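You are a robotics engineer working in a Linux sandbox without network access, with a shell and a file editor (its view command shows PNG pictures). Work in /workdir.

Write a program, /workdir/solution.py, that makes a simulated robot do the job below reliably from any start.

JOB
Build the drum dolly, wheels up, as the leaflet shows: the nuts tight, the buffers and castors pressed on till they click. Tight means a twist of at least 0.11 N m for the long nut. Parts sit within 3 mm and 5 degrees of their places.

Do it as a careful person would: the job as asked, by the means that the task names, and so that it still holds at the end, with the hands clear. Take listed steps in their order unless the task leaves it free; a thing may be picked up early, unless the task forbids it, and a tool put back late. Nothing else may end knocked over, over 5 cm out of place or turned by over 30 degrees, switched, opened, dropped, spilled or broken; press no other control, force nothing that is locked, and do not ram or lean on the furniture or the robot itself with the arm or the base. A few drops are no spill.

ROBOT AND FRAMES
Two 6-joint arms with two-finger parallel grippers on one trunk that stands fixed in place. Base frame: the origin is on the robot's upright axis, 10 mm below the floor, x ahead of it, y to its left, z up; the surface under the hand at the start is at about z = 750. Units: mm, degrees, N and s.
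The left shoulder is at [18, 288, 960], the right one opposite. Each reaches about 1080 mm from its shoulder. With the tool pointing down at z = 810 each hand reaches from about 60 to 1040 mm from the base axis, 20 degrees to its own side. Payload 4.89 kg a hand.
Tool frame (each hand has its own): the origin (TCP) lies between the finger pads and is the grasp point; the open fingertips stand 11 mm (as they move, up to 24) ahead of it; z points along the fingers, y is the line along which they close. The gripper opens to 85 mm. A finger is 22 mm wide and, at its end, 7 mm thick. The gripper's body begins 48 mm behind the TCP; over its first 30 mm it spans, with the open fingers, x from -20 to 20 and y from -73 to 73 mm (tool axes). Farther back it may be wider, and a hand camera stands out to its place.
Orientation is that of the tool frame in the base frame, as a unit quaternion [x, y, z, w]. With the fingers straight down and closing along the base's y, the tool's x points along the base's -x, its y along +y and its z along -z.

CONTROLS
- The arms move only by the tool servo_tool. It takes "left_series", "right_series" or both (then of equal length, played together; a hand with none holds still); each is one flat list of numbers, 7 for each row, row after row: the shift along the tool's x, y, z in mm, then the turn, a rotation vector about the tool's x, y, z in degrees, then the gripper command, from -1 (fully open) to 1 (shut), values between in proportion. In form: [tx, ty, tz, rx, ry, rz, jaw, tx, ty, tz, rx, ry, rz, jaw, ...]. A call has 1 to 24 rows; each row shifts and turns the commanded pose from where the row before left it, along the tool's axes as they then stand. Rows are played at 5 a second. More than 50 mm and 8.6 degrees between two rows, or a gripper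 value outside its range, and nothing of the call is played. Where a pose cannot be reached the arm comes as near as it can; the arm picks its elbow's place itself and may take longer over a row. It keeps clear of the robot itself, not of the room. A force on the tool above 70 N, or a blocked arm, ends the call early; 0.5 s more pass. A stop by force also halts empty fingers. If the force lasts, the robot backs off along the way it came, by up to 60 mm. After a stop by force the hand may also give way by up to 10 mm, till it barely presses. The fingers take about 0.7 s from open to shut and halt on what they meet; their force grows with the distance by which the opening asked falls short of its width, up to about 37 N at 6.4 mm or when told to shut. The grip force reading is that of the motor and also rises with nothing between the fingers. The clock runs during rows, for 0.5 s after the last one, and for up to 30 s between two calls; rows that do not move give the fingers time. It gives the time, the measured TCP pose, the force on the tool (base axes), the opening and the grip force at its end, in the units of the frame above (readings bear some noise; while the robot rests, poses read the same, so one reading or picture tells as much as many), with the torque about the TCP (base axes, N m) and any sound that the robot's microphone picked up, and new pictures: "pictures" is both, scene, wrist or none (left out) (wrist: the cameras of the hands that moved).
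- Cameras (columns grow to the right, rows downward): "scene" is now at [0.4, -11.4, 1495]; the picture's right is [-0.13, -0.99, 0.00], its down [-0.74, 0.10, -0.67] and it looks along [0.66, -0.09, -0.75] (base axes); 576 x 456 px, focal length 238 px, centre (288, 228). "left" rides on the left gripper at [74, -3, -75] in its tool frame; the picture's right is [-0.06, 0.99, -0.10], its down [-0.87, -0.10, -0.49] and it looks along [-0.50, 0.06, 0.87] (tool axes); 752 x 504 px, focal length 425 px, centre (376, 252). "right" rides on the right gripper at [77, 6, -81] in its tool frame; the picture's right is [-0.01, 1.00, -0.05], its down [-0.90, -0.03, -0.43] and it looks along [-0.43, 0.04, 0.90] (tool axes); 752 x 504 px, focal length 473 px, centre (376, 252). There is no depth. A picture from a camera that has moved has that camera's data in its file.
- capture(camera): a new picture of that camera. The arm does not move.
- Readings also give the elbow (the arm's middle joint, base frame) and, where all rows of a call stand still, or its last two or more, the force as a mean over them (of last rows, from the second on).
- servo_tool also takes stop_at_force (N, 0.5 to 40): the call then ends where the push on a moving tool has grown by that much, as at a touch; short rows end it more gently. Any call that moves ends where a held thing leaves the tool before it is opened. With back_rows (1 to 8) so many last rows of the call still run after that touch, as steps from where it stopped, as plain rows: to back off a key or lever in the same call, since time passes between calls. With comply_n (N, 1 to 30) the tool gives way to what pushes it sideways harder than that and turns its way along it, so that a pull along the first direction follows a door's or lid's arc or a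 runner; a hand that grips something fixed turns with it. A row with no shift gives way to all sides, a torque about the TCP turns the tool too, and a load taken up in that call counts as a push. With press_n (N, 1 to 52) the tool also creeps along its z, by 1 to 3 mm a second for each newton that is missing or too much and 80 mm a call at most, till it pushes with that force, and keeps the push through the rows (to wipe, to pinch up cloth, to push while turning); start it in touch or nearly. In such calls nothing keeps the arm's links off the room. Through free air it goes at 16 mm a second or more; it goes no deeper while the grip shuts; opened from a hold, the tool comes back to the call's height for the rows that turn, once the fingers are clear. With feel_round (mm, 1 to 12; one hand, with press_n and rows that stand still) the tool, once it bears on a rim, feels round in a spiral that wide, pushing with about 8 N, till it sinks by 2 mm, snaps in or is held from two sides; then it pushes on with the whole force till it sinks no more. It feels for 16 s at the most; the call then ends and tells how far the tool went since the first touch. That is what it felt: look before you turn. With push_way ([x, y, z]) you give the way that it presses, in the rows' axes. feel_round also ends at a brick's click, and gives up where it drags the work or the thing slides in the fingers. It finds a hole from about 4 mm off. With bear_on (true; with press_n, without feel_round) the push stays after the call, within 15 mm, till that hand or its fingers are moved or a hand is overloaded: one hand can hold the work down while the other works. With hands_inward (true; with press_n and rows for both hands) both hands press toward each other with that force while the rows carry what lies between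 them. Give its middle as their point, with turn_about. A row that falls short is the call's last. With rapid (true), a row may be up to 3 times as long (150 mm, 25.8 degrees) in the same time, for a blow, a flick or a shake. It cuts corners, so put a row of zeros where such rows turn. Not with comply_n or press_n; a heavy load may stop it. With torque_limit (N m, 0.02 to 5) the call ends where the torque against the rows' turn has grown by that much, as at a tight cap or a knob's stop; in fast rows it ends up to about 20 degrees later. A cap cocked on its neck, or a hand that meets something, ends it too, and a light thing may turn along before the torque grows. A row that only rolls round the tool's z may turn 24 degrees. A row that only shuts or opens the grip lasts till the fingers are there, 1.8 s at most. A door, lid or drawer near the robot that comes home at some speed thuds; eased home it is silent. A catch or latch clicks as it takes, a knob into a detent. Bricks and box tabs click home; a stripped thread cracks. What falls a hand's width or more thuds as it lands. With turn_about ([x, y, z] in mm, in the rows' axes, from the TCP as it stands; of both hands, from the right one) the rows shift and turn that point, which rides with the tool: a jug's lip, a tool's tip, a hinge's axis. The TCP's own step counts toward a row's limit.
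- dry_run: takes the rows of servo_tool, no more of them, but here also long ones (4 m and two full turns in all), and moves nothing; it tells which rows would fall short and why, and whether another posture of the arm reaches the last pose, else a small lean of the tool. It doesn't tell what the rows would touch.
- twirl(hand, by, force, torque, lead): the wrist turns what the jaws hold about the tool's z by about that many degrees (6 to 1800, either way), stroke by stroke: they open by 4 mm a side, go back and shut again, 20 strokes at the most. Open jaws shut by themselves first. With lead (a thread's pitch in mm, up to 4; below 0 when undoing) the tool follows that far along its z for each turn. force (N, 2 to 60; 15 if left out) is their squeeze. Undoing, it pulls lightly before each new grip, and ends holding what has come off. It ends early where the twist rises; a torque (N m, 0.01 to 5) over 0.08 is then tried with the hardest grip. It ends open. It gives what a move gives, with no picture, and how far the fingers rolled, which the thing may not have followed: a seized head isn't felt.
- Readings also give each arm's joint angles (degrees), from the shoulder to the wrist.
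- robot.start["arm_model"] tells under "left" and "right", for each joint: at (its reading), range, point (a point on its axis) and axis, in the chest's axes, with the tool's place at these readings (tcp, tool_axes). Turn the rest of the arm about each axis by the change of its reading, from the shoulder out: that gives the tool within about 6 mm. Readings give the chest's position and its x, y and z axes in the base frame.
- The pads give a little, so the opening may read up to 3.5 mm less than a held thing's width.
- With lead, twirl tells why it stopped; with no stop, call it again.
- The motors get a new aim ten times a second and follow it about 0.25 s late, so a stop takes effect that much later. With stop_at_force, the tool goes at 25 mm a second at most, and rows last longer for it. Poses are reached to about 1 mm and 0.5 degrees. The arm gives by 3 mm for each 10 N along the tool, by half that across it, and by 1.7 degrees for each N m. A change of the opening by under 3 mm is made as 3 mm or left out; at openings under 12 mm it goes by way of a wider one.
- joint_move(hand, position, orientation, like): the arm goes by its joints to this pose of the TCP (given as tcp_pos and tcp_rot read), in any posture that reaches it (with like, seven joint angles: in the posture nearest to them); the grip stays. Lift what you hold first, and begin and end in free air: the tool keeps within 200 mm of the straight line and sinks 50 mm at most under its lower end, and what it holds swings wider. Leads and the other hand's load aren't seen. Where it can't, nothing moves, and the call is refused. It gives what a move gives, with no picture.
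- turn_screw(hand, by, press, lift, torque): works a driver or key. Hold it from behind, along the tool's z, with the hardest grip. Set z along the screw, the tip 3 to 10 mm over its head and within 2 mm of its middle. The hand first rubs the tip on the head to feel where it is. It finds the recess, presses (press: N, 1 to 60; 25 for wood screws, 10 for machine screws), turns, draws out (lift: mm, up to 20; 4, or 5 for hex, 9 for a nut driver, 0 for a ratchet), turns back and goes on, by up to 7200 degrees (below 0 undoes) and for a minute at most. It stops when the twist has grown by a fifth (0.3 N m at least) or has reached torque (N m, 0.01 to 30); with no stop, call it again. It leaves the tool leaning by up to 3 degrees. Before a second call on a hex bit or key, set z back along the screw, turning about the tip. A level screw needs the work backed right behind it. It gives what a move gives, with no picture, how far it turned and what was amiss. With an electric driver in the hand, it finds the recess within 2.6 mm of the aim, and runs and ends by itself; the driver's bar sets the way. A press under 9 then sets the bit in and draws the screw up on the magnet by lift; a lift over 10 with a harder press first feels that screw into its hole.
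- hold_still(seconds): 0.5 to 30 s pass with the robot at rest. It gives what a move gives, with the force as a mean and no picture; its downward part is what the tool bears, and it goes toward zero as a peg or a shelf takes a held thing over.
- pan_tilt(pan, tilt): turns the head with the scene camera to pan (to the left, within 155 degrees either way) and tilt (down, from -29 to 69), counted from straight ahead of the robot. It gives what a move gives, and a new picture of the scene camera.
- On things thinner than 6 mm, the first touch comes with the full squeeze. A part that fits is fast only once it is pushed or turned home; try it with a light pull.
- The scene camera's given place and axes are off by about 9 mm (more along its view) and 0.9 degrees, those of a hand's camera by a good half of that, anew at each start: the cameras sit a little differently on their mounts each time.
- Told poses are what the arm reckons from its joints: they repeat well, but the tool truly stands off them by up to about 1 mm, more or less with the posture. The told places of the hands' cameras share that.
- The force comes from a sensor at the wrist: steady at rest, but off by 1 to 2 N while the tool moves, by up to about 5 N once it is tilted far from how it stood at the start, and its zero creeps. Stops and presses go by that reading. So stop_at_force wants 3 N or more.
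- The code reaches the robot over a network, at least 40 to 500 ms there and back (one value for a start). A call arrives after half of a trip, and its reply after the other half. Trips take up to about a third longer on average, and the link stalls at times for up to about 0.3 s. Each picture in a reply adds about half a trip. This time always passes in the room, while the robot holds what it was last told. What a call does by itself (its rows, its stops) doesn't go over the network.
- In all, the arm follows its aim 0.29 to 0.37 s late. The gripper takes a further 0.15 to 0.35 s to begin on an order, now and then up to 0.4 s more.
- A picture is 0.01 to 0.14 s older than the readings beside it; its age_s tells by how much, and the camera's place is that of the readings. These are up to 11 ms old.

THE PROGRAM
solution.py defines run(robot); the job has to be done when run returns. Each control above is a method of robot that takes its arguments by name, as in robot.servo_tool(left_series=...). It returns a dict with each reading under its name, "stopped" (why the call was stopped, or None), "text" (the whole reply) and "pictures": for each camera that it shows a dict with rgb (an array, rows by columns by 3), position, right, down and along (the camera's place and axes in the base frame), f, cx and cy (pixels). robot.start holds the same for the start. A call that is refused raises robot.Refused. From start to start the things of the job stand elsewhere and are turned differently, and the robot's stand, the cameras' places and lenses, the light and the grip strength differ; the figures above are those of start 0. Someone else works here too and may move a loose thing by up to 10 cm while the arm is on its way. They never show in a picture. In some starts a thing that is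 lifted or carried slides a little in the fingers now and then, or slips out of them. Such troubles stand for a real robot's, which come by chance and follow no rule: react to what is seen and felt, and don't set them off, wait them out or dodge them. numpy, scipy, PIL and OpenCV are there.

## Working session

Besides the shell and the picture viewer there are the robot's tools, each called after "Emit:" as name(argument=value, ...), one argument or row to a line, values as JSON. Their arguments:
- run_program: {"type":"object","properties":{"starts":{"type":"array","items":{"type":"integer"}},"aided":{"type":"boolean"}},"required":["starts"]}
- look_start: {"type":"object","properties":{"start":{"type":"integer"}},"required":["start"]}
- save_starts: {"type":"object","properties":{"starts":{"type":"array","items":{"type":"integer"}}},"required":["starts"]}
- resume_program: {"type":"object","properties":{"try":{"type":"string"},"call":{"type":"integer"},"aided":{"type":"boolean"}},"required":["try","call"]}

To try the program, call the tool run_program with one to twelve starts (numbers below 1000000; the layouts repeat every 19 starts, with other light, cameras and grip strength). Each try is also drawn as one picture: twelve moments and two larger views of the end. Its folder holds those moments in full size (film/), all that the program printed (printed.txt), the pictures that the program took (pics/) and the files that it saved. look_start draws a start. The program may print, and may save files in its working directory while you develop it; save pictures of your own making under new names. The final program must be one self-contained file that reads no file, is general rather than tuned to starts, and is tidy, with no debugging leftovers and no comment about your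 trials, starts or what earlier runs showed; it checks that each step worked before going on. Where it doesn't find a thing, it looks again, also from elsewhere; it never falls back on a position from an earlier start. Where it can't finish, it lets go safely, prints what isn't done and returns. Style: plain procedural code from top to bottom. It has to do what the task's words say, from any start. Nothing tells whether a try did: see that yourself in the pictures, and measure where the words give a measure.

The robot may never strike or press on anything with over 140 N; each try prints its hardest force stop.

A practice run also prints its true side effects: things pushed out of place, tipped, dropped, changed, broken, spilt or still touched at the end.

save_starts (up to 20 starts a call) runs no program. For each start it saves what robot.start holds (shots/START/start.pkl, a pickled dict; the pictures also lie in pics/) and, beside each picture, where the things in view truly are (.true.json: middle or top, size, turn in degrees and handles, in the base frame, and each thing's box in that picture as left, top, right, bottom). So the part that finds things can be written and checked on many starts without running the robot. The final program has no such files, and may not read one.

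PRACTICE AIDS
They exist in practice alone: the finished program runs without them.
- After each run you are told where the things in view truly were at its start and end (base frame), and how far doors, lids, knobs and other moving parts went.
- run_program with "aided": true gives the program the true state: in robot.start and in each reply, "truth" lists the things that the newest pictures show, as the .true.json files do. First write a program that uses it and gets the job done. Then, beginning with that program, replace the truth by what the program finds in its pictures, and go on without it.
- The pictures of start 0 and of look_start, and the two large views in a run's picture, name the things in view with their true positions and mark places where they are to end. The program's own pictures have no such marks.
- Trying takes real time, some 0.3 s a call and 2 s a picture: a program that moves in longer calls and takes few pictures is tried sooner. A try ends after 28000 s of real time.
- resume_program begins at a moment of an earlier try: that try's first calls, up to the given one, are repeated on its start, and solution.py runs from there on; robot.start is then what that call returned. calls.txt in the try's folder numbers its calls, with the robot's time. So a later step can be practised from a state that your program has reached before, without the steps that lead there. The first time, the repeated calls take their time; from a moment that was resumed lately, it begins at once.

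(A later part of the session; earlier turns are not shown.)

Emit:
run_program(
  starts=[0,1,2,3,4,5,6,7,8,9,10,11],
  aided=true,
)

```text
start 0: the program ran to its end; ended at 31 s after 27 calls; force stops 0; side effects: none; picture: runs/007_start0/film.png
truly, at the start (base frame, mm): dolly pan middle [683.0, -110.0, 779.0], turned -88.0 degrees; dolly leg middle [599.0, 101.0, 761.0], turned -73.0 degrees; thick washer middle [739.0, 267.0, 768.0], turned -87.0 degrees; dolly leg middle [896.0, 219.0, 761.0], turned -7.0 degrees; thick washer middle [742.0, 206.0, 768.0], turned 97.0 degrees; dolly leg middle [570.0, 302.0, 761.0], turned -10.0 degrees; thick washer middle [743.0, 146.0, 768.0], turned -89.0 degrees; dolly leg middle [588.0, 248.0, 761.0], turned -4.0 degrees; thick washer middle [747.0, 86.0, 768.0], turned 87.0 degrees; long nut middle [701.0, -434.0, 758.0], turned 113.0 degrees; swivel castor middle [699.0, -521.0, 762.0], turned -171.0 degrees; round buffer middle [813.0, 39.0, 760.0], turned -177.0 degrees; long nut middle [669.0, 175.0, 758.0], turned 163.0 degrees; swivel castor middle [945.0, -393.0, 762.0], turned 106.0 degrees; round buffer middle [840.0, 157.0, 760.0], turned 30.0 degrees; long nut middle [972.0, -517.0, 758.0], turned 31.0 degrees
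truly, at the end (base frame, mm): dolly pan middle [683.0, -110.0, 779.0], turned -88.0 degrees; dolly leg middle [599.0, 101.0, 761.0], turned -73.0 degrees; thick washer middle [739.0, 267.0, 768.0], turned -87.0 degrees; dolly leg middle [896.0, 219.0, 761.0], turned -7.0 degrees; dolly leg middle [570.0, 302.0, 761.0], turned -10.0 degrees; dolly leg middle [588.0, 248.0, 761.0], turned -4.0 degrees; long nut middle [701.0, -434.0, 758.0], turned 113.0 degrees; swivel castor middle [699.0, -521.0, 762.0], turned -171.0 degrees; round buffer middle [813.0, 39.0, 760.0], turned -177.0 degrees; long nut middle [669.0, 175.0, 758.0], turned 163.0 degrees; round buffer middle [840.0, 157.0, 760.0], turned 30.0 degrees; swivel castor middle [596.0, -348.0, 762.0], turned 147.0 degrees; round buffer middle [679.0, -357.0, 760.0], turned 36.0 degrees; swivel castor middle [811.0, -559.0, 762.0], turned 61.0 degrees; round buffer middle [595.0, -483.0, 760.0], turned -146.0 degrees; ribbed strip middle [743.0, 176.0, 758.0], turned -89.0 degrees
21

start 1: the program ran to its end; ended at 30 s after 27 calls; force stops 0; side effects: none; picture: runs/007_start1/film.png
truly, at the start (base frame, mm): dolly pan middle [638.0, -22.0, 769.0], turned -92.0 degrees; dolly leg middle [603.0, 172.0, 751.0], turned 5.0 degrees; thick washer middle [701.0, 361.0, 758.0], turned -87.0 degrees; dolly leg middle [601.0, 333.0, 751.0], turned 66.0 degrees; thick washer middle [705.0, 302.0, 758.0], turned 76.0 degrees; dolly leg middle [888.0, 420.0, 751.0], turned -96.0 degrees; thick washer middle [707.0, 250.0, 758.0], turned -82.0 degrees; dolly leg middle [505.0, 341.0, 751.0], turned -104.0 degrees; thick washer middle [715.0, 194.0, 758.0], turned 89.0 degrees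; long nut middle [925.0, 311.0, 747.0], turned -169.0 degrees; swivel castor middle [924.0, -253.0, 752.0], turned -79.0 degrees; round buffer middle [528.0, -253.0, 749.0], turned 174.0 degrees; long nut middle [508.0, 177.0, 747.0], turned 24.0 degrees; swivel castor middle [645.0, -398.0, 752.0], turned -154.0 degrees; round buffer middle [929.0, -423.0, 749.0], turned 159.0 degrees; long nut middle [637.0, 244.0, 747.0], turned 28.0 degrees
truly, at the end (base frame, mm): dolly pan middle [638.0, -22.0, 769.0], turned -92.0 degrees; dolly leg middle [603.0, 172.0, 751.0], turned 5.0 degrees; dolly leg middle [601.0, 333.0, 751.0], turned 66.0 degrees; dolly leg middle [888.0, 420.0, 751.0], turned -96.0 degrees; dolly leg middle [505.0, 341.0, 751.0], turned -104.0 degrees; swivel castor middle [924.0, -253.0, 752.0], turned -79.0 degrees; round buffer middle [528.0, -253.0, 749.0], turned 174.0 degrees; long nut middle [508.0, 177.0, 747.0], turned 24.0 degrees; swivel castor middle [645.0, -398.0, 752.0], turned -154.0 degrees; long nut middle [637.0, 244.0, 747.0], turned 28.0 degrees; swivel castor middle [539.0, -420.0, 752.0], turned -86.0 degrees; round buffer middle [619.0, -240.0, 749.0], turned -105.0 degrees; long nut middle [764.0, 250.0, 747.0], turned -76.0 degrees; swivel castor middle [744.0, -321.0, 770.0], turned -170.0 degrees; round buffer middle [533.0, -357.0, 749.0], turned 66.0 degrees; drilled block middle [710.0, -299.0, 752.0], turned -79.0 degrees
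21

start 2: the program ran to its end; ended at 28 s after 27 calls; force stops 0; side effects: none; picture: runs/007_start2/film.png
truly, at the start (base frame, mm): dolly pan middle [642.0, 73.0, 773.0], turned -94.0 degrees; dolly leg middle [605.0, 256.0, 754.0], turned 26.0 degrees; thick washer middle [709.0, 460.0, 762.0], turned -90.0 degrees; dolly leg middle [555.0, 320.0, 754.0], turned 19.0 degrees; thick washer middle [713.0, 401.0, 762.0], turned -91.0 degrees; dolly leg middle [537.0, 407.0, 754.0], turned -14.0 degrees; thick washer middle [712.0, 341.0, 762.0], turned 100.0 degrees; dolly leg middle [562.0, 510.0, 754.0], turned 2.0 degrees; thick washer middle [714.0, 282.0, 762.0], turned -94.0 degrees; long nut middle [765.0, 391.0, 750.0], turned -122.0 degrees; swivel castor middle [860.0, -260.0, 755.0], turned -84.0 degrees; round buffer middle [600.0, -108.0, 752.0], turned -35.0 degrees; long nut middle [525.0, -106.0, 750.0], turned -135.0 degrees; swivel castor middle [873.0, -180.0, 755.0], turned 72.0 degrees; round buffer middle [513.0, -353.0, 752.0], turned -85.0 degrees; long nut middle [655.0, 325.0, 750.0], turned 109.0 degrees
truly, at the end (base frame, mm): dolly pan middle [642.0, 73.0, 773.0], turned -94.0 degrees; dolly leg middle [605.0, 256.0, 754.0], turned 26.0 degrees; thick washer middle [709.0, 460.0, 762.0], turned -90.0 degrees; dolly leg middle [555.0, 320.0, 754.0], turned 19.0 degrees; thick washer middle [713.0, 401.0, 762.0], turned -91.0 degrees; dolly leg middle [537.0, 407.0, 754.0], turned -14.0 degrees; dolly leg middle [562.0, 510.0, 754.0], turned 2.0 degrees; swivel castor middle [860.0, -260.0, 755.0], turned -84.0 degrees; round buffer middle [600.0, -108.0, 752.0], turned -35.0 degrees; long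 nut middle [525.0, -106.0, 750.0], turned -135.0 degrees; swivel castor middle [873.0, -180.0, 755.0], turned 72.0 degrees; round buffer middle [513.0, -353.0, 752.0], turned -85.0 degrees; long nut middle [655.0, 325.0, 750.0], turned 109.0 degrees; swivel castor middle [832.0, -313.0, 761.0], turned 138.0 degrees; round buffer middle [686.0, -186.0, 752.0], turned 147.0 degrees; swivel castor middle [517.0, -274.0, 755.0], turned 98.0 degrees
20

start 3: the program ran to its end; ended at 34 s after 27 calls; force stops 0; side effects: none; picture: runs/007_start3/film.png
truly, at the start (base frame, mm): dolly pan middle [652.0, -49.0, 770.0], turned -79.0 degrees; dolly leg middle [498.0, 165.0, 752.0], turned -90.0 degrees; thick washer middle [693.0, 278.0, 760.0], turned -43.0 degrees; dolly leg middle [596.0, 133.0, 752.0], turned -146.0 degrees; thick washer middle [709.0, 230.0, 760.0], turned 102.0 degrees; dolly leg middle [601.0, 256.0, 752.0], turned 170.0 degrees; thick washer middle [726.0, 179.0, 760.0], turned -64.0 degrees; dolly leg middle [589.0, 324.0, 752.0], turned -8.0 degrees; thick washer middle [745.0, 127.0, 760.0], turned -69.0 degrees; long nut middle [576.0, -297.0, 749.0], turned 27.0 degrees; swivel castor middle [826.0, -378.0, 753.0], turned -84.0 degrees; round buffer middle [562.0, -535.0, 751.0], turned 87.0 degrees; long nut middle [808.0, 125.0, 749.0], turned -92.0 degrees; swivel castor middle [653.0, -451.0, 753.0], turned -114.0 degrees; round buffer middle [862.0, -487.0, 751.0], turned -41.0 degrees; long nut middle [804.0, 264.0, 749.0], turned -99.0 degrees
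truly, at the end (base frame, mm): dolly pan middle [652.0, -49.0, 770.0], turned -79.0 degrees; dolly leg middle [498.0, 165.0, 752.0], turned -90.0 degrees; thick washer middle [693.0, 278.0, 760.0], turned -43.0 degrees; dolly leg middle [596.0, 133.0, 752.0], turned -146.0 degrees; thick washer middle [709.0, 230.0, 760.0], turned 102.0 degrees; dolly leg middle [601.0, 256.0, 752.0], turned 170.0 degrees; thick washer middle [726.0, 179.0, 760.0], turned -64.0 degrees; dolly leg middle [589.0, 324.0, 752.0], turned -8.0 degrees; long nut middle [576.0, -297.0, 749.0], turned 27.0 degrees; swivel castor middle [826.0, -378.0, 753.0], turned -84.0 degrees; round buffer middle [562.0, -535.0, 751.0], turned 87.0 degrees; long nut middle [808.0, 125.0, 749.0], turned -92.0 degrees; swivel castor middle [653.0, -451.0, 753.0], turned -114.0 degrees; round buffer middle [862.0, -487.0, 751.0], turned -41.0 degrees; long nut middle [804.0, 264.0, 749.0], turned -99.0 degrees; swivel castor middle [517.0, -449.0, 753.0], turned 109.0 degrees
17

start 4: the program ran to its end; ended at 32 s after 27 calls; force stops 0; side effects: none; picture: runs/007_start4/film.png
truly, at the start (base frame, mm): dolly pan middle [652.0, -50.0, 770.0], turned -105.0 degrees; dolly leg middle [553.0, 155.0, 752.0], turned -138.0 degrees; thick washer middle [680.0, 318.0, 760.0], turned 113.0 degrees; dolly leg middle [924.0, 368.0, 752.0], turned -104.0 degrees; thick washer middle [703.0, 259.0, 760.0], turned -66.0 degrees; dolly leg middle [522.0, 281.0, 752.0], turned 178.0 degrees; thick washer middle [730.0, 205.0, 760.0], turned -66.0 degrees; dolly leg middle [536.0, 363.0, 752.0], turned 11.0 degrees; thick washer middle [758.0, 150.0, 760.0], turned -62.0 degrees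; long nut middle [809.0, 254.0, 749.0], turned -121.0 degrees; swivel castor middle [583.0, -352.0, 754.0], turned 154.0 degrees; round buffer middle [697.0, -456.0, 751.0], turned 6.0 degrees; long nut middle [783.0, 315.0, 749.0], turned -57.0 degrees; swivel castor middle [746.0, -292.0, 754.0], turned -2.0 degrees; round buffer middle [564.0, -273.0, 751.0], turned 101.0 degrees; long nut middle [623.0, 155.0, 749.0], turned 96.0 degrees
truly, at the end (base frame, mm): dolly pan middle [652.0, -50.0, 770.0], turned -105.0 degrees; dolly leg middle [553.0, 155.0, 752.0], turned -138.0 degrees; thick washer middle [680.0, 318.0, 760.0], turned 113.0 degrees; dolly leg middle [924.0, 368.0, 752.0], turned -104.0 degrees; thick washer middle [703.0, 259.0, 760.0], turned -66.0 degrees; dolly leg middle [522.0, 281.0, 752.0], turned 178.0 degrees; thick washer middle [730.0, 205.0, 760.0], turned -66.0 degrees; dolly leg middle [536.0, 363.0, 752.0], turned 11.0 degrees; long nut middle [809.0, 254.0, 749.0], turned -121.0 degrees; swivel castor middle [583.0, -352.0, 754.0], turned 154.0 degrees; round buffer middle [697.0, -456.0, 751.0], turned 6.0 degrees; long nut middle [783.0, 315.0, 749.0], turned -57.0 degrees; swivel castor middle [746.0, -292.0, 754.0], turned -2.0 degrees; round buffer middle [564.0, -273.0, 751.0], turned 101.0 degrees; long nut middle [623.0, 155.0, 749.0], turned 96.0 degrees; swivel castor middle [926.0, -307.0, 754.0], turned 39.0 degrees
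18

start 5: the program ran to its end; ended at 42 s after 27 calls; force stops 0; side effects: none; picture: runs/007_start5/film.png
truly, at the start (base frame, mm): dolly pan middle [646.0, 92.0, 774.0], turned -80.0 degrees; dolly leg middle [639.0, 266.0, 757.0], turned 4.0 degrees; thick washer middle [726.0, 445.0, 763.0], turned 93.0 degrees; dolly leg middle [602.0, 372.0, 757.0], turned 163.0 degrees; thick washer middle [731.0, 390.0, 763.0], turned -84.0 degrees; dolly leg middle [743.0, 517.0, 757.0], turned 176.0 degrees; thick washer middle [736.0, 333.0, 763.0], turned 96.0 degrees; dolly leg middle [620.0, 444.0, 757.0], turned -3.0 degrees; thick washer middle [738.0, 275.0, 763.0], turned 73.0 degrees; long nut middle [800.0, 396.0, 753.0], turned -42.0 degrees; swivel castor middle [699.0, -225.0, 758.0], turned -147.0 degrees; round buffer middle [849.0, -229.0, 755.0], turned 96.0 degrees; long nut middle [834.0, 329.0, 753.0], turned -126.0 degrees; swivel castor middle [682.0, -114.0, 758.0], turned 12.0 degrees; round buffer middle [525.0, -315.0, 755.0], turned -19.0 degrees; long nut middle [863.0, 385.0, 753.0], turned -149.0 degrees
truly, at the end (base frame, mm): dolly pan middle [646.0, 92.0, 774.0], turned -80.0 degrees; dolly leg middle [639.0, 266.0, 757.0], turned 4.0 degrees; thick washer middle [726.0, 445.0, 763.0], turned 93.0 degrees; dolly leg middle [602.0, 372.0, 757.0], turned 163.0 degrees; thick washer middle [731.0, 390.0, 763.0], turned -84.0 degrees; dolly leg middle [743.0, 517.0, 757.0], turned 176.0 degrees; dolly leg middle [620.0, 444.0, 757.0], turned -3.0 degrees; swivel castor middle [699.0, -225.0, 758.0], turned -147.0 degrees; round buffer middle [849.0, -229.0, 755.0], turned 96.0 degrees; swivel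 castor middle [682.0, -114.0, 758.0], turned 12.0 degrees; round buffer middle [525.0, -315.0, 755.0], turned -19.0 degrees; swivel castor middle [515.0, -222.0, 758.0], turned -159.0 degrees; round buffer middle [605.0, -159.0, 755.0], turned -177.0 degrees; swivel castor middle [735.0, -355.0, 758.0], turned 83.0 degrees; round buffer middle [606.0, -328.0, 755.0], turned 139.0 degrees; ribbed strip middle [729.0, 362.0, 753.0], turned -85.0 degrees
21

start 6: the program ran to its end; ended at 30 s after 27 calls; force stops 0; side effects: none; picture: runs/007_start6/film.png
truly, at the start (base frame, mm): dolly pan middle [721.0, -35.0, 773.0], turned -81.0 degrees; dolly leg middle [624.0, 143.0, 754.0], turned 11.0 degrees; thick washer middle [796.0, 322.0, 759.0], turned -102.0 degrees; dolly leg middle [645.0, 209.0, 754.0], turned -12.0 degrees; thick washer middle [805.0, 273.0, 759.0], turned -85.0 degrees; dolly leg middle [703.0, 270.0, 754.0], turned -162.0 degrees; thick washer middle [808.0, 214.0, 759.0], turned -62.0 degrees; dolly leg middle [875.0, 195.0, 754.0], turned -90.0 degrees; thick washer middle [809.0, 163.0, 759.0], turned -79.0 degrees; long nut middle [980.0, 252.0, 750.0], turned -55.0 degrees; swivel castor middle [830.0, -443.0, 755.0], turned 144.0 degrees; round buffer middle [713.0, -345.0, 752.0], turned -87.0 degrees; long nut middle [972.0, 312.0, 750.0], turned -97.0 degrees; swivel castor middle [728.0, -256.0, 755.0], turned 92.0 degrees; round buffer middle [620.0, -408.0, 752.0], turned 94.0 degrees; long nut middle [938.0, 188.0, 750.0], turned -110.0 degrees
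truly, at the end (base frame, mm): dolly pan middle [721.0, -35.0, 773.0], turned -81.0 degrees; dolly leg middle [624.0, 143.0, 754.0], turned 11.0 degrees; dolly leg middle [645.0, 209.0, 754.0], turned -12.0 degrees; dolly leg middle [703.0, 270.0, 754.0], turned -162.0 degrees; dolly leg middle [875.0, 195.0, 754.0], turned -90.0 degrees; swivel castor middle [830.0, -443.0, 755.0], turned 144.0 degrees; round buffer middle [713.0, -345.0, 752.0], turned -87.0 degrees; swivel castor middle [728.0, -256.0, 755.0], turned 92.0 degrees; round buffer middle [620.0, -408.0, 752.0], turned 94.0 degrees; swivel castor middle [531.0, -355.0, 755.0], turned -92.0 degrees; long nut middle [566.0, -280.0, 750.0], turned -96.0 degrees; swivel castor middle [695.0, -459.0, 755.0], turned 161.0 degrees; drilled block middle [796.0, -353.0, 755.0], turned -96.0 degrees; ribbed strip middle [805.0, 244.0, 749.0], turned -84.0 degrees; folded blue shorts middle [639.0, 610.0, 765.0], turned -94.0 degrees; folded blue shorts middle [644.0, 614.0, 749.0], turned -97.0 degrees
23

start 7: the program ran to its end; ended at 29 s after 27 calls; force stops 0; side effects: none; picture: runs/007_start7/film.png
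truly, at the start (base frame, mm): dolly pan middle [641.0, -109.0, 780.0], turned -81.0 degrees; dolly leg middle [592.0, 79.0, 761.0], turned 1.0 degrees; thick washer middle [732.0, 260.0, 767.0], turned -85.0 degrees; dolly leg middle [594.0, 153.0, 761.0], turned -176.0 degrees; thick washer middle [736.0, 201.0, 767.0], turned 89.0 degrees; dolly leg middle [550.0, 207.0, 761.0], turned 7.0 degrees; thick washer middle [735.0, 141.0, 767.0], turned 88.0 degrees; dolly leg middle [547.0, 296.0, 761.0], turned 23.0 degrees; thick washer middle [735.0, 84.0, 767.0], turned -96.0 degrees; long nut middle [841.0, 218.0, 758.0], turned -170.0 degrees; swivel castor middle [506.0, -366.0, 763.0], turned -110.0 degrees; round buffer middle [620.0, -319.0, 760.0], turned 139.0 degrees; long nut middle [891.0, -389.0, 758.0], turned 19.0 degrees; swivel castor middle [811.0, -503.0, 762.0], turned 71.0 degrees; round buffer middle [555.0, -459.0, 760.0], turned 46.0 degrees; long nut middle [797.0, 142.0, 758.0], turned 7.0 degrees
truly, at the end (base frame, mm): dolly pan middle [641.0, -109.0, 780.0], turned -81.0 degrees; dolly leg middle [592.0, 79.0, 761.0], turned 1.0 degrees; dolly leg middle [594.0, 153.0, 761.0], turned -176.0 degrees; dolly leg middle [550.0, 207.0, 761.0], turned 7.0 degrees; dolly leg middle [547.0, 296.0, 761.0], turned 23.0 degrees; swivel castor middle [506.0, -366.0, 763.0], turned -110.0 degrees; round buffer middle [620.0, -319.0, 760.0], turned 139.0 degrees; round buffer middle [555.0, -459.0, 760.0], turned 46.0 degrees; swivel castor middle [658.0, -511.0, 763.0], turned 112.0 degrees; round buffer middle [663.0, 245.0, 760.0], turned 37.0 degrees; swivel castor middle [491.0, -460.0, 763.0], turned -170.0 degrees; round buffer middle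 [640.0, -436.0, 760.0], turned 112.0 degrees; drilled block middle [755.0, -394.0, 763.0], turned -95.0 degrees; ribbed strip middle [736.0, 171.0, 758.0], turned -90.0 degrees; folded blue shorts middle [521.0, 552.0, 773.0], turned -90.0 degrees; folded blue shorts middle [525.0, 556.0, 757.0], turned -93.0 degrees
24

start 8: the program ran to its end; ended at 31 s after 27 calls; force stops 0; side effects: none; picture: runs/007_start8/film.png
truly, at the start (base frame, mm): dolly pan middle [712.0, 12.0, 772.0], turned -89.0 degrees; dolly leg middle [633.0, 186.0, 753.0], turned 13.0 degrees; thick washer middle [827.0, 361.0, 759.0], turned -99.0 degrees; dolly leg middle [675.0, 255.0, 753.0], turned 4.0 degrees; thick washer middle [823.0, 307.0, 759.0], turned 88.0 degrees; dolly leg middle [672.0, 343.0, 753.0], turned 121.0 degrees; thick washer middle [810.0, 251.0, 759.0], turned 85.0 degrees; dolly leg middle [880.0, 455.0, 753.0], turned 150.0 degrees; thick washer middle [800.0, 202.0, 759.0], turned -82.0 degrees; long nut middle [631.0, -398.0, 749.0], turned -88.0 degrees; swivel castor middle [565.0, -394.0, 754.0], turned 128.0 degrees; round buffer middle [1038.0, 285.0, 751.0], turned -77.0 degrees; long nut middle [713.0, 415.0, 749.0], turned -172.0 degrees; swivel castor middle [659.0, -184.0, 754.0], turned -98.0 degrees; round buffer middle [672.0, -302.0, 751.0], turned -16.0 degrees; long nut middle [995.0, 230.0, 749.0], turned 24.0 degrees
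truly, at the end (base frame, mm): dolly pan middle [712.0, 12.0, 772.0], turned -89.0 degrees; dolly leg middle [633.0, 186.0, 753.0], turned 13.0 degrees; dolly leg middle [675.0, 255.0, 753.0], turned 4.0 degrees; dolly leg middle [672.0, 343.0, 753.0], turned 121.0 degrees; dolly leg middle [880.0, 455.0, 753.0], turned 150.0 degrees; long nut middle [631.0, -398.0, 749.0], turned -88.0 degrees; swivel castor middle [565.0, -394.0, 754.0], turned 128.0 degrees; round buffer middle [1038.0, 285.0, 751.0], turned -77.0 degrees; long nut middle [713.0, 415.0, 749.0], turned -172.0 degrees; swivel castor middle [659.0, -184.0, 754.0], turned -98.0 degrees; round buffer middle [672.0, -302.0, 751.0], turned -16.0 degrees; swivel castor middle [714.0, -400.0, 754.0], turned -16.0 degrees; round buffer middle [932.0, 261.0, 751.0], turned -96.0 degrees; long nut middle [576.0, -248.0, 749.0], turned -171.0 degrees; swivel castor middle [719.0, -196.0, 754.0], turned 75.0 degrees; round buffer middle [922.0, -304.0, 751.0], turned -29.0 degrees
21

start 9: the program ran to its end; ended at 31 s after 27 calls; force stops 0; side effects: none; picture: runs/007_start9/film.png
truly, at the start (base frame, mm): dolly pan middle [632.0, 60.0, 763.0], turned -72.0 degrees; dolly leg middle [564.0, 275.0, 744.0], turned 2.0 degrees; thick washer middle [715.0, 432.0, 750.0], turned 95.0 degrees; dolly leg middle [578.0, 322.0, 744.0], turned 178.0 degrees; thick washer middle [725.0, 375.0, 750.0], turned 115.0 degrees; dolly leg middle [614.0, 373.0, 744.0], turned -6.0 degrees; thick washer middle [742.0, 320.0, 750.0], turned 103.0 degrees; dolly leg middle [490.0, 454.0, 744.0], turned -86.0 degrees; thick washer middle [751.0, 261.0, 750.0], turned -82.0 degrees;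 long nut middle [827.0, 426.0, 740.0], turned -126.0 degrees; swivel castor middle [906.0, -308.0, 745.0], turned 52.0 degrees; round buffer middle [576.0, 472.0, 742.0], turned -71.0 degrees; long nut middle [576.0, -321.0, 740.0], turned 18.0 degrees; swivel castor middle [655.0, -327.0, 745.0], turned -41.0 degrees; round buffer middle [571.0, -189.0, 742.0], turned -149.0 degrees; long nut middle [920.0, 344.0, 740.0], turned -132.0 degrees
truly, at the end (base frame, mm): dolly pan middle [632.0, 60.0, 763.0], turned -72.0 degrees; dolly leg middle [564.0, 275.0, 744.0], turned 2.0 degrees; thick washer middle [715.0, 432.0, 750.0], turned 95.0 degrees; dolly leg middle [578.0, 322.0, 744.0], turned 178.0 degrees; thick washer middle [725.0, 375.0, 750.0], turned 115.0 degrees; dolly leg middle [614.0, 373.0, 744.0], turned -6.0 degrees; thick washer middle [742.0, 320.0, 750.0], turned 103.0 degrees; dolly leg middle [490.0, 454.0, 744.0], turned -86.0 degrees; long nut middle [827.0, 426.0, 740.0], turned -126.0 degrees; swivel castor middle [906.0, -308.0, 745.0], turned 52.0 degrees; round buffer middle [576.0, 472.0, 742.0], turned -71.0 degrees; long nut middle [576.0, -321.0, 740.0], turned 18.0 degrees; swivel castor middle [655.0, -327.0, 745.0], turned -41.0 degrees; round buffer middle [571.0, -189.0, 742.0], turned -149.0 degrees; swivel castor middle [824.0, -245.0, 745.0], turned -160.0 degrees; round buffer middle [627.0, -225.0, 742.0], turned 86.0 degrees
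17

start 10: the program ran to its end; ended at 29 s after 27 calls; force stops 0; side effects: none; picture: runs/007_start10/film.png
truly, at the start (base frame, mm): dolly pan middle [584.0, 77.0, 775.0], turned -83.0 degrees; dolly leg middle [511.0, 255.0, 756.0], turned 18.0 degrees; thick washer middle [600.0, 472.0, 762.0], turned 93.0 degrees; dolly leg middle [421.0, 336.0, 756.0], turned -83.0 degrees; thick washer middle [610.0, 410.0, 762.0], turned -91.0 degrees; dolly leg middle [735.0, 452.0, 756.0], turned -20.0 degrees; thick washer middle [616.0, 347.0, 762.0], turned -86.0 degrees; dolly leg middle [449.0, 460.0, 756.0], turned 172.0 degrees; thick washer middle [621.0, 285.0, 762.0], turned 97.0 degrees; long nut middle [683.0, 361.0, 753.0], turned 158.0 degrees; swivel castor middle [873.0, -169.0, 757.0], turned -64.0 degrees; round buffer middle [523.0, -239.0, 754.0], turned -28.0 degrees; long nut middle [544.0, 467.0, 753.0], turned -137.0 degrees; swivel castor middle [676.0, -307.0, 757.0], turned 164.0 degrees; round buffer middle [501.0, -352.0, 754.0], turned -153.0 degrees; long nut middle [789.0, 373.0, 753.0], turned 48.0 degrees
truly, at the end (base frame, mm): dolly pan middle [584.0, 77.0, 775.0], turned -83.0 degrees; dolly leg middle [511.0, 255.0, 756.0], turned 18.0 degrees; thick washer middle [600.0, 472.0, 762.0], turned 93.0 degrees; dolly leg middle [421.0, 336.0, 756.0], turned -83.0 degrees; thick washer middle [610.0, 410.0, 762.0], turned -91.0 degrees; dolly leg middle [735.0, 452.0, 756.0], turned -20.0 degrees; thick washer middle [616.0, 347.0, 762.0], turned -86.0 degrees; dolly leg middle [449.0, 460.0, 756.0], turned 172.0 degrees; thick washer middle [621.0, 285.0, 762.0], turned 97.0 degrees; long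 nut middle [683.0, 361.0, 753.0], turned 158.0 degrees; swivel castor middle [873.0, -169.0, 757.0], turned -64.0 degrees; round buffer middle [523.0, -239.0, 754.0], turned -28.0 degrees; long nut middle [544.0, 467.0, 753.0], turned -137.0 degrees; swivel castor middle [676.0, -307.0, 757.0], turned 164.0 degrees; round buffer middle [501.0, -352.0, 754.0], turned -153.0 degrees; swivel castor middle [631.0, -204.0, 757.0], turned -159.0 degrees
21

start 11: the program ran to its end; ended at 31 s after 27 calls; force stops 0; side effects: none; picture: runs/007_start11/film.png
truly, at the start (base frame, mm): dolly pan middle [685.0, 8.0, 772.0], turned -81.0 degrees; dolly leg middle [621.0, 196.0, 753.0], turned 171.0 degrees; thick washer middle [766.0, 374.0, 760.0], turned -95.0 degrees; dolly leg middle [652.0, 256.0, 753.0], turned 179.0 degrees; thick washer middle [764.0, 315.0, 760.0], turned -71.0 degrees; dolly leg middle [657.0, 317.0, 753.0], turned -16.0 degrees; thick washer middle [756.0, 258.0, 760.0], turned 61.0 degrees; dolly leg middle [591.0, 387.0, 753.0], turned 25.0 degrees; thick washer middle [756.0, 210.0, 760.0], turned 110.0 degrees; long nut middle [685.0, 388.0, 749.0], turned 76.0 degrees; swivel castor middle [739.0, -213.0, 754.0], turned -49.0 degrees; round buffer middle [819.0, 216.0, 751.0], turned 55.0 degrees; long nut middle [859.0, 312.0, 749.0], turned 10.0 degrees; swivel castor middle [915.0, -326.0, 754.0], turned -128.0 degrees; round buffer middle [562.0, -194.0, 751.0], turned -161.0 degrees; long nut middle [623.0, -397.0, 749.0], turned -169.0 degrees
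truly, at the end (base frame, mm): dolly pan middle [685.0, 8.0, 772.0], turned -81.0 degrees; dolly leg middle [621.0, 196.0, 753.0], turned 171.0 degrees; dolly leg middle [652.0, 256.0, 753.0], turned 179.0 degrees; dolly leg middle [657.0, 317.0, 753.0], turned -16.0 degrees; dolly leg middle [591.0, 387.0, 753.0], turned 25.0 degrees; long nut middle [685.0, 388.0, 749.0], turned 76.0 degrees; swivel castor middle [739.0, -213.0, 754.0], turned -49.0 degrees; round buffer middle [819.0, 216.0, 751.0], turned 55.0 degrees; swivel castor middle [915.0, -326.0, 754.0], turned -128.0 degrees; round buffer middle [562.0, -194.0, 751.0], turned -161.0 degrees; long nut middle [623.0, -397.0, 749.0], turned -169.0 degrees; long nut middle [557.0, -391.0, 749.0], turned 143.0 degrees; round buffer middle [634.0, -259.0, 751.0], turned -97.0 degrees; ribbed strip middle [761.0, 290.0, 749.0], turned -92.0 degrees; drilled block middle [779.0, -319.0, 754.0], turned -93.0 degrees; folded blue shorts middle [574.0, 635.0, 763.0], turned -92.0 degrees
21
```

Emit:
run_program(
  starts=[12,13,14,15,16,17,18],
  aided=true,
)

```text
start 12: the program ran to its end; ended at 33 s after 27 calls; force stops 0; side effects: none; picture: runs/008_start12/film.png
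truly, at the start (base frame, mm): dolly pan middle [740.0, 59.0, 777.0], turned -110.0 degrees; dolly leg middle [622.0, 397.0, 759.0], turned 76.0 degrees; dolly leg middle [681.0, 244.0, 759.0], turned -170.0 degrees; thick washer middle [814.0, 356.0, 766.0], turned -92.0 degrees; dolly leg middle [714.0, 348.0, 759.0], turned 14.0 degrees; thick washer middle [816.0, 299.0, 766.0], turned 90.0 degrees; dolly leg middle [721.0, 417.0, 759.0], turned -12.0 degrees; thick washer middle [807.0, 245.0, 766.0], turned -101.0 degrees; long nut middle [598.0, -268.0, 755.0], turned -75.0 degrees; swivel castor middle [912.0, -238.0, 760.0], turned 29.0 degrees; round buffer middle [974.0, 282.0, 757.0], turned 137.0 degrees; long nut middle [638.0, -178.0, 755.0], turned 90.0 degrees; swivel castor middle [898.0, -314.0, 760.0], turned -117.0 degrees; round buffer middle [872.0, 195.0, 757.0], turned 54.0 degrees; long nut middle [747.0, -266.0, 755.0], turned 64.0 degrees; swivel castor middle [742.0, -180.0, 760.0], turned -124.0 degrees
truly, at the end (base frame, mm): dolly pan middle [740.0, 59.0, 777.0], turned -110.0 degrees; dolly leg middle [622.0, 397.0, 759.0], turned 76.0 degrees; dolly leg middle [681.0, 244.0, 759.0], turned -170.0 degrees; dolly leg middle [714.0, 348.0, 759.0], turned 14.0 degrees; dolly leg middle [721.0, 417.0, 759.0], turned -12.0 degrees; long nut middle [598.0, -268.0, 755.0], turned -75.0 degrees; swivel castor middle [912.0, -238.0, 760.0], turned 29.0 degrees; round buffer middle [974.0, 282.0, 757.0], turned 137.0 degrees; long nut middle [638.0, -178.0, 755.0], turned 90.0 degrees; swivel castor middle [898.0, -314.0, 760.0], turned -117.0 degrees; round buffer middle [872.0, 195.0, 757.0], turned 54.0 degrees; long nut middle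 [747.0, -266.0, 755.0], turned 64.0 degrees; swivel castor middle [742.0, -180.0, 760.0], turned -124.0 degrees; round buffer middle [902.0, 341.0, 757.0], turned 131.0 degrees; round buffer middle [586.0, -350.0, 757.0], turned -57.0 degrees; ribbed strip middle [814.0, 326.0, 756.0], turned -92.0 degrees
21

start 13: the program ran to its end; ended at 32 s after 27 calls; force stops 0; side effects: none; picture: runs/008_start13/film.png
truly, at the start (base frame, mm): dolly pan middle [697.0, 63.0, 766.0], turned -81.0 degrees; dolly leg middle [576.0, 259.0, 748.0], turned -172.0 degrees; thick washer middle [726.0, 445.0, 754.0], turned 97.0 degrees; dolly leg middle [622.0, 320.0, 748.0], turned 15.0 degrees; thick washer middle [733.0, 391.0, 754.0], turned 97.0 degrees; dolly leg middle [617.0, 385.0, 748.0], turned 3.0 degrees; thick washer middle [740.0, 337.0, 754.0], turned 97.0 degrees; dolly leg middle [627.0, 447.0, 748.0], turned 16.0 degrees; thick washer middle [747.0, 283.0, 754.0], turned 97.0 degrees; swivel castor middle [829.0, -368.0, 749.0], turned 55.0 degrees; round buffer middle [649.0, -154.0, 747.0], turned 125.0 degrees; long nut middle [815.0, 268.0, 745.0], turned -142.0 degrees; swivel castor middle [740.0, -184.0, 749.0], turned 96.0 degrees; round buffer middle [580.0, -245.0, 747.0], turned -170.0 degrees; long nut middle [865.0, 372.0, 745.0], turned -91.0 degrees; swivel castor middle [690.0, -377.0, 749.0], turned 25.0 degrees
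truly, at the end (base frame, mm): dolly pan middle [697.0, 63.0, 766.0], turned -81.0 degrees; dolly leg middle [576.0, 259.0, 748.0], turned -172.0 degrees; dolly leg middle [622.0, 320.0, 748.0], turned 15.0 degrees; dolly leg middle [617.0, 385.0, 748.0], turned 3.0 degrees; dolly leg middle [627.0, 447.0, 748.0], turned 16.0 degrees; round buffer middle [649.0, -154.0, 747.0], turned 125.0 degrees; swivel castor middle [740.0, -184.0, 749.0], turned 96.0 degrees; round buffer middle [580.0, -245.0, 747.0], turned -170.0 degrees; swivel castor middle [690.0, -377.0, 749.0], turned 25.0 degrees; round buffer middle [671.0, -230.0, 747.0], turned 6.0 degrees; swivel castor middle [946.0, -232.0, 749.0], turned 131.0 degrees; round buffer middle [654.0, -303.0, 747.0], turned 89.0 degrees; ribbed strip middle [737.0, 364.0, 745.0], turned -83.0 degrees; drilled block middle [819.0, -232.0, 749.0], turned -87.0 degrees; cup lid middle [618.0, -613.0, 750.0], turned 93.0 degrees; cup lid middle [703.0, -609.0, 750.0], turned 93.0 degrees
25

start 14: the program ran to its end; ended at 35 s after 27 calls; force stops 0; side effects: none; picture: runs/008_start14/film.png
truly, at the start (base frame, mm): dolly pan middle [715.0, -77.0, 765.0], turned -82.0 degrees; dolly leg middle [693.0, 132.0, 747.0], turned 10.0 degrees; thick washer middle [775.0, 321.0, 752.0], turned -62.0 degrees; dolly leg middle [652.0, 189.0, 747.0], turned 169.0 degrees; thick washer middle [777.0, 259.0, 752.0], turned -82.0 degrees; dolly leg middle [564.0, 158.0, 747.0], turned -94.0 degrees; thick washer middle [783.0, 203.0, 752.0], turned 120.0 degrees; dolly leg middle [619.0, 341.0, 747.0], turned 162.0 degrees; thick washer middle [790.0, 140.0, 752.0], turned -83.0 degrees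; long nut middle [917.0, 223.0, 743.0], turned -156.0 degrees; swivel castor middle [997.0, -299.0, 748.0], turned 42.0 degrees; round buffer middle [736.0, -285.0, 745.0], turned -172.0 degrees; long nut middle [648.0, -259.0, 743.0], turned -102.0 degrees; swivel castor middle [663.0, -453.0, 748.0], turned -85.0 degrees; round buffer middle [750.0, -392.0, 745.0], turned 96.0 degrees; long nut middle [702.0, -368.0, 743.0], turned -110.0 degrees
truly, at the end (base frame, mm): dolly pan middle [715.0, -77.0, 765.0], turned -82.0 degrees; dolly leg middle [693.0, 132.0, 747.0], turned 10.0 degrees; dolly leg middle [652.0, 189.0, 747.0], turned 169.0 degrees; dolly leg middle [564.0, 158.0, 747.0], turned -94.0 degrees; dolly leg middle [619.0, 341.0, 747.0], turned 162.0 degrees; swivel castor middle [997.0, -299.0, 748.0], turned 42.0 degrees; round buffer middle [736.0, -285.0, 745.0], turned -172.0 degrees; long nut middle [648.0, -259.0, 743.0], turned -102.0 degrees; swivel castor middle [663.0, -453.0, 748.0], turned -85.0 degrees; round buffer middle [750.0, -392.0, 745.0], turned 96.0 degrees; long nut middle [702.0, -368.0, 743.0], turned -110.0 degrees; swivel castor middle [916.0, -247.0, 749.0], turned 56.0 degrees; round buffer middle [963.0, 289.0, 745.0], turned 165.0 degrees; long nut middle [722.0, 249.0, 743.0], turned 129.0 degrees; round buffer middle [844.0, 223.0, 745.0], turned 113.0 degrees; ribbed strip middle [780.0, 229.0, 743.0], turned -85.0 degrees
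21

start 15: the program ran to its end; ended at 30 s after 27 calls; force stops 0; side effects: none; picture: runs/008_start15/film.png
truly, at the start (base frame, mm): dolly pan middle [637.0, -16.0, 771.0], turned -106.0 degrees; dolly leg middle [581.0, 180.0, 752.0], turned -9.0 degrees; thick washer middle [673.0, 360.0, 757.0], turned -65.0 degrees; dolly leg middle [560.0, 234.0, 752.0], turned 175.0 degrees; thick washer middle [685.0, 300.0, 757.0], turned 100.0 degrees; dolly leg middle [559.0, 289.0, 752.0], turned -176.0 degrees; thick washer middle [700.0, 241.0, 757.0], turned -73.0 degrees; dolly leg middle [524.0, 374.0, 752.0], turned 148.0 degrees; thick washer middle [721.0, 183.0, 757.0], turned -81.0 degrees; long nut middle [656.0, -430.0, 748.0], turned -40.0 degrees; swivel castor middle [697.0, -243.0, 753.0], turned 146.0 degrees; round buffer middle [560.0, -418.0, 750.0], turned -143.0 degrees; long nut middle [866.0, 324.0, 748.0], turned 172.0 degrees; swivel castor middle [596.0, -257.0, 753.0], turned -75.0 degrees; round buffer middle [755.0, 346.0, 750.0], turned -56.0 degrees; long nut middle [867.0, 203.0, 748.0], turned 170.0 degrees
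truly, at the end (base frame, mm): dolly pan middle [637.0, -16.0, 771.0], turned -106.0 degrees; dolly leg middle [581.0, 180.0, 752.0], turned -9.0 degrees; thick washer middle [673.0, 360.0, 757.0], turned -65.0 degrees; dolly leg middle [560.0, 234.0, 752.0], turned 175.0 degrees; thick washer middle [685.0, 300.0, 757.0], turned 100.0 degrees; dolly leg middle [559.0, 289.0, 752.0], turned -176.0 degrees; thick washer middle [700.0, 241.0, 757.0], turned -73.0 degrees; dolly leg middle [524.0, 374.0, 752.0], turned 148.0 degrees; thick washer middle [721.0, 183.0, 757.0], turned -81.0 degrees; long nut middle [656.0, -430.0, 748.0], turned -40.0 degrees; swivel castor middle [697.0, -243.0, 753.0], turned 146.0 degrees; round buffer middle [560.0, -418.0, 750.0], turned -143.0 degrees; swivel castor middle [596.0, -257.0, 753.0], turned -75.0 degrees; round buffer middle [755.0, 346.0, 750.0], turned -56.0 degrees; long nut middle [867.0, 203.0, 748.0], turned 170.0 degrees; swivel castor middle [735.0, -532.0, 753.0], turned 4.0 degrees
17

start 16: the program ran to its end; ended at 29 s after 27 calls; force stops 0; side effects: none; picture: runs/008_start16/film.png
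truly, at the start (base frame, mm): dolly pan middle [724.0, -37.0, 771.0], turned -86.0 degrees; dolly leg middle [645.0, 138.0, 753.0], turned 3.0 degrees; thick washer middle [743.0, 358.0, 758.0], turned 94.0 degrees; dolly leg middle [638.0, 209.0, 753.0], turned -164.0 degrees; thick washer middle [748.0, 296.0, 758.0], turned 94.0 degrees; dolly leg middle [819.0, 312.0, 753.0], turned 114.0 degrees; thick washer middle [753.0, 234.0, 758.0], turned 94.0 degrees; dolly leg middle [646.0, 319.0, 753.0], turned 10.0 degrees; thick washer middle [757.0, 172.0, 758.0], turned 94.0 degrees; long nut middle [944.0, 241.0, 749.0], turned -24.0 degrees; swivel castor middle [964.0, -314.0, 754.0], turned 146.0 degrees; round buffer middle [750.0, -232.0, 751.0], turned 166.0 degrees; long nut middle [902.0, 370.0, 749.0], turned -172.0 degrees; swivel castor middle [678.0, -473.0, 754.0], turned 115.0 degrees; round buffer middle [776.0, -448.0, 751.0], turned -130.0 degrees; long nut middle [592.0, 367.0, 749.0], turned -155.0 degrees
truly, at the end (base frame, mm): dolly pan middle [724.0, -37.0, 771.0], turned -86.0 degrees; dolly leg middle [645.0, 138.0, 753.0], turned 3.0 degrees; dolly leg middle [638.0, 209.0, 753.0], turned -164.0 degrees; dolly leg middle [819.0, 312.0, 753.0], turned 114.0 degrees; dolly leg middle [646.0, 319.0, 753.0], turned 10.0 degrees; swivel castor middle [964.0, -314.0, 754.0], turned 146.0 degrees; round buffer middle [750.0, -232.0, 751.0], turned 166.0 degrees; swivel castor middle [678.0, -473.0, 754.0], turned 115.0 degrees; round buffer middle [776.0, -448.0, 751.0], turned -130.0 degrees; long nut middle [592.0, 367.0, 749.0], turned -155.0 degrees; round buffer middle [664.0, -350.0, 751.0], turned -56.0 degrees; long nut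 middle [615.0, 263.0, 749.0], turned 35.0 degrees; swivel castor middle [587.0, -255.0, 754.0], turned 63.0 degrees; round buffer middle [612.0, -454.0, 751.0], turned 109.0 degrees; ribbed strip middle [750.0, 265.0, 748.0], turned -86.0 degrees; drilled block middle [854.0, -323.0, 766.0], turned -85.0 degrees
22

start 17: the program ran to its end; ended at 35 s after 27 calls; force stops 0; side effects: none; picture: runs/008_start17/film.png
truly, at the start (base frame, mm): dolly pan middle [637.0, 59.0, 769.0], turned -77.0 degrees; dolly leg middle [565.0, 281.0, 750.0], turned 7.0 degrees; thick washer middle [712.0, 444.0, 755.0], turned -98.0 degrees; dolly leg middle [550.0, 376.0, 750.0], turned -179.0 degrees; thick washer middle [701.0, 387.0, 755.0], turned -109.0 degrees; dolly leg middle [575.0, 506.0, 750.0], turned 177.0 degrees; thick washer middle [686.0, 330.0, 755.0], turned 68.0 degrees; dolly leg middle [583.0, 447.0, 750.0], turned 0.0 degrees; thick washer middle [680.0, 272.0, 755.0], turned 79.0 degrees; long nut middle [745.0, 345.0, 747.0], turned 92.0 degrees; swivel castor middle [892.0, -195.0, 751.0], turned -120.0 degrees; round buffer middle [586.0, -163.0, 748.0], turned 103.0 degrees; long nut middle [812.0, 350.0, 747.0], turned -18.0 degrees; swivel castor middle [656.0, -146.0, 751.0], turned 149.0 degrees; round buffer middle [629.0, -240.0, 748.0], turned 176.0 degrees; long nut middle [487.0, 459.0, 747.0], turned 94.0 degrees
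truly, at the end (base frame, mm): dolly pan middle [637.0, 59.0, 769.0], turned -77.0 degrees; dolly leg middle [565.0, 281.0, 750.0], turned 7.0 degrees; dolly leg middle [550.0, 376.0, 750.0], turned -179.0 degrees; thick washer middle [701.0, 387.0, 755.0], turned -109.0 degrees; dolly leg middle [575.0, 506.0, 750.0], turned 177.0 degrees; thick washer middle [686.0, 330.0, 755.0], turned 68.0 degrees; dolly leg middle [583.0, 447.0, 750.0], turned 0.0 degrees; thick washer middle [680.0, 272.0, 755.0], turned 79.0 degrees; long nut middle [745.0, 345.0, 747.0], turned 92.0 degrees; swivel castor middle [892.0, -195.0, 751.0], turned -120.0 degrees; round buffer middle [586.0, -163.0, 748.0], turned 103.0 degrees; swivel castor middle [656.0, -146.0, 751.0], turned 149.0 degrees; round buffer middle [629.0, -240.0, 748.0], turned 176.0 degrees; long nut middle [487.0, 459.0, 747.0], turned 94.0 degrees; swivel castor middle [755.0, -369.0, 751.0], turned -119.0 degrees; round buffer middle [500.0, -103.0, 748.0], turned 147.0 degrees
19

start 18: the program ran to its end; ended at 33 s after 27 calls; force stops 0; side effects: none; picture: runs/008_start18/film.png
truly, at the start (base frame, mm): dolly pan middle [675.0, -34.0, 777.0], turned -85.0 degrees; dolly leg middle [660.0, 185.0, 760.0], turned -5.0 degrees; thick washer middle [824.0, 371.0, 767.0], turned 85.0 degrees; dolly leg middle [667.0, 266.0, 760.0], turned -178.0 degrees; thick washer middle [820.0, 316.0, 767.0], turned 85.0 degrees; dolly leg middle [668.0, 349.0, 760.0], turned -144.0 degrees; thick washer middle [815.0, 260.0, 767.0], turned 85.0 degrees; dolly leg middle [952.0, 363.0, 760.0], turned -82.0 degrees; thick washer middle [811.0, 205.0, 767.0], turned 85.0 degrees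; long nut middle [807.0, 148.0, 757.0], turned -21.0 degrees; swivel castor middle [599.0, -286.0, 761.0], turned -138.0 degrees; round buffer middle [544.0, -420.0, 758.0], turned -74.0 degrees; long nut middle [764.0, 343.0, 757.0], turned -70.0 degrees; swivel castor middle [771.0, -474.0, 761.0], turned -121.0 degrees; round buffer middle [676.0, -415.0, 758.0], turned -178.0 degrees; long nut middle [558.0, 240.0, 757.0], turned 37.0 degrees
truly, at the end (base frame, mm): dolly pan middle [675.0, -34.0, 777.0], turned -85.0 degrees; dolly leg middle [660.0, 185.0, 760.0], turned -5.0 degrees; dolly leg middle [667.0, 266.0, 760.0], turned -178.0 degrees; dolly leg middle [668.0, 349.0, 760.0], turned -144.0 degrees; dolly leg middle [952.0, 363.0, 760.0], turned -82.0 degrees; long nut middle [807.0, 148.0, 757.0], turned -21.0 degrees; swivel castor middle [599.0, -286.0, 761.0], turned -138.0 degrees; round buffer middle [544.0, -420.0, 758.0], turned -74.0 degrees; swivel castor middle [771.0, -474.0, 761.0], turned -121.0 degrees; round buffer middle [676.0, -415.0, 758.0], turned -178.0 degrees; long nut middle [558.0, 240.0, 757.0], turned 37.0 degrees; swivel castor middle [788.0, -353.0, 789.0], turned -2.0 degrees; round buffer middle [695.0, -270.0, 758.0], turned -158.0 degrees; swivel castor middle [921.0, -349.0, 761.0], turned -71.0 degrees; round buffer middle [520.0, -295.0, 758.0], turned 125.0 degrees; drilled block middle [780.0, -325.0, 761.0], turned -92.0 degrees
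20
```

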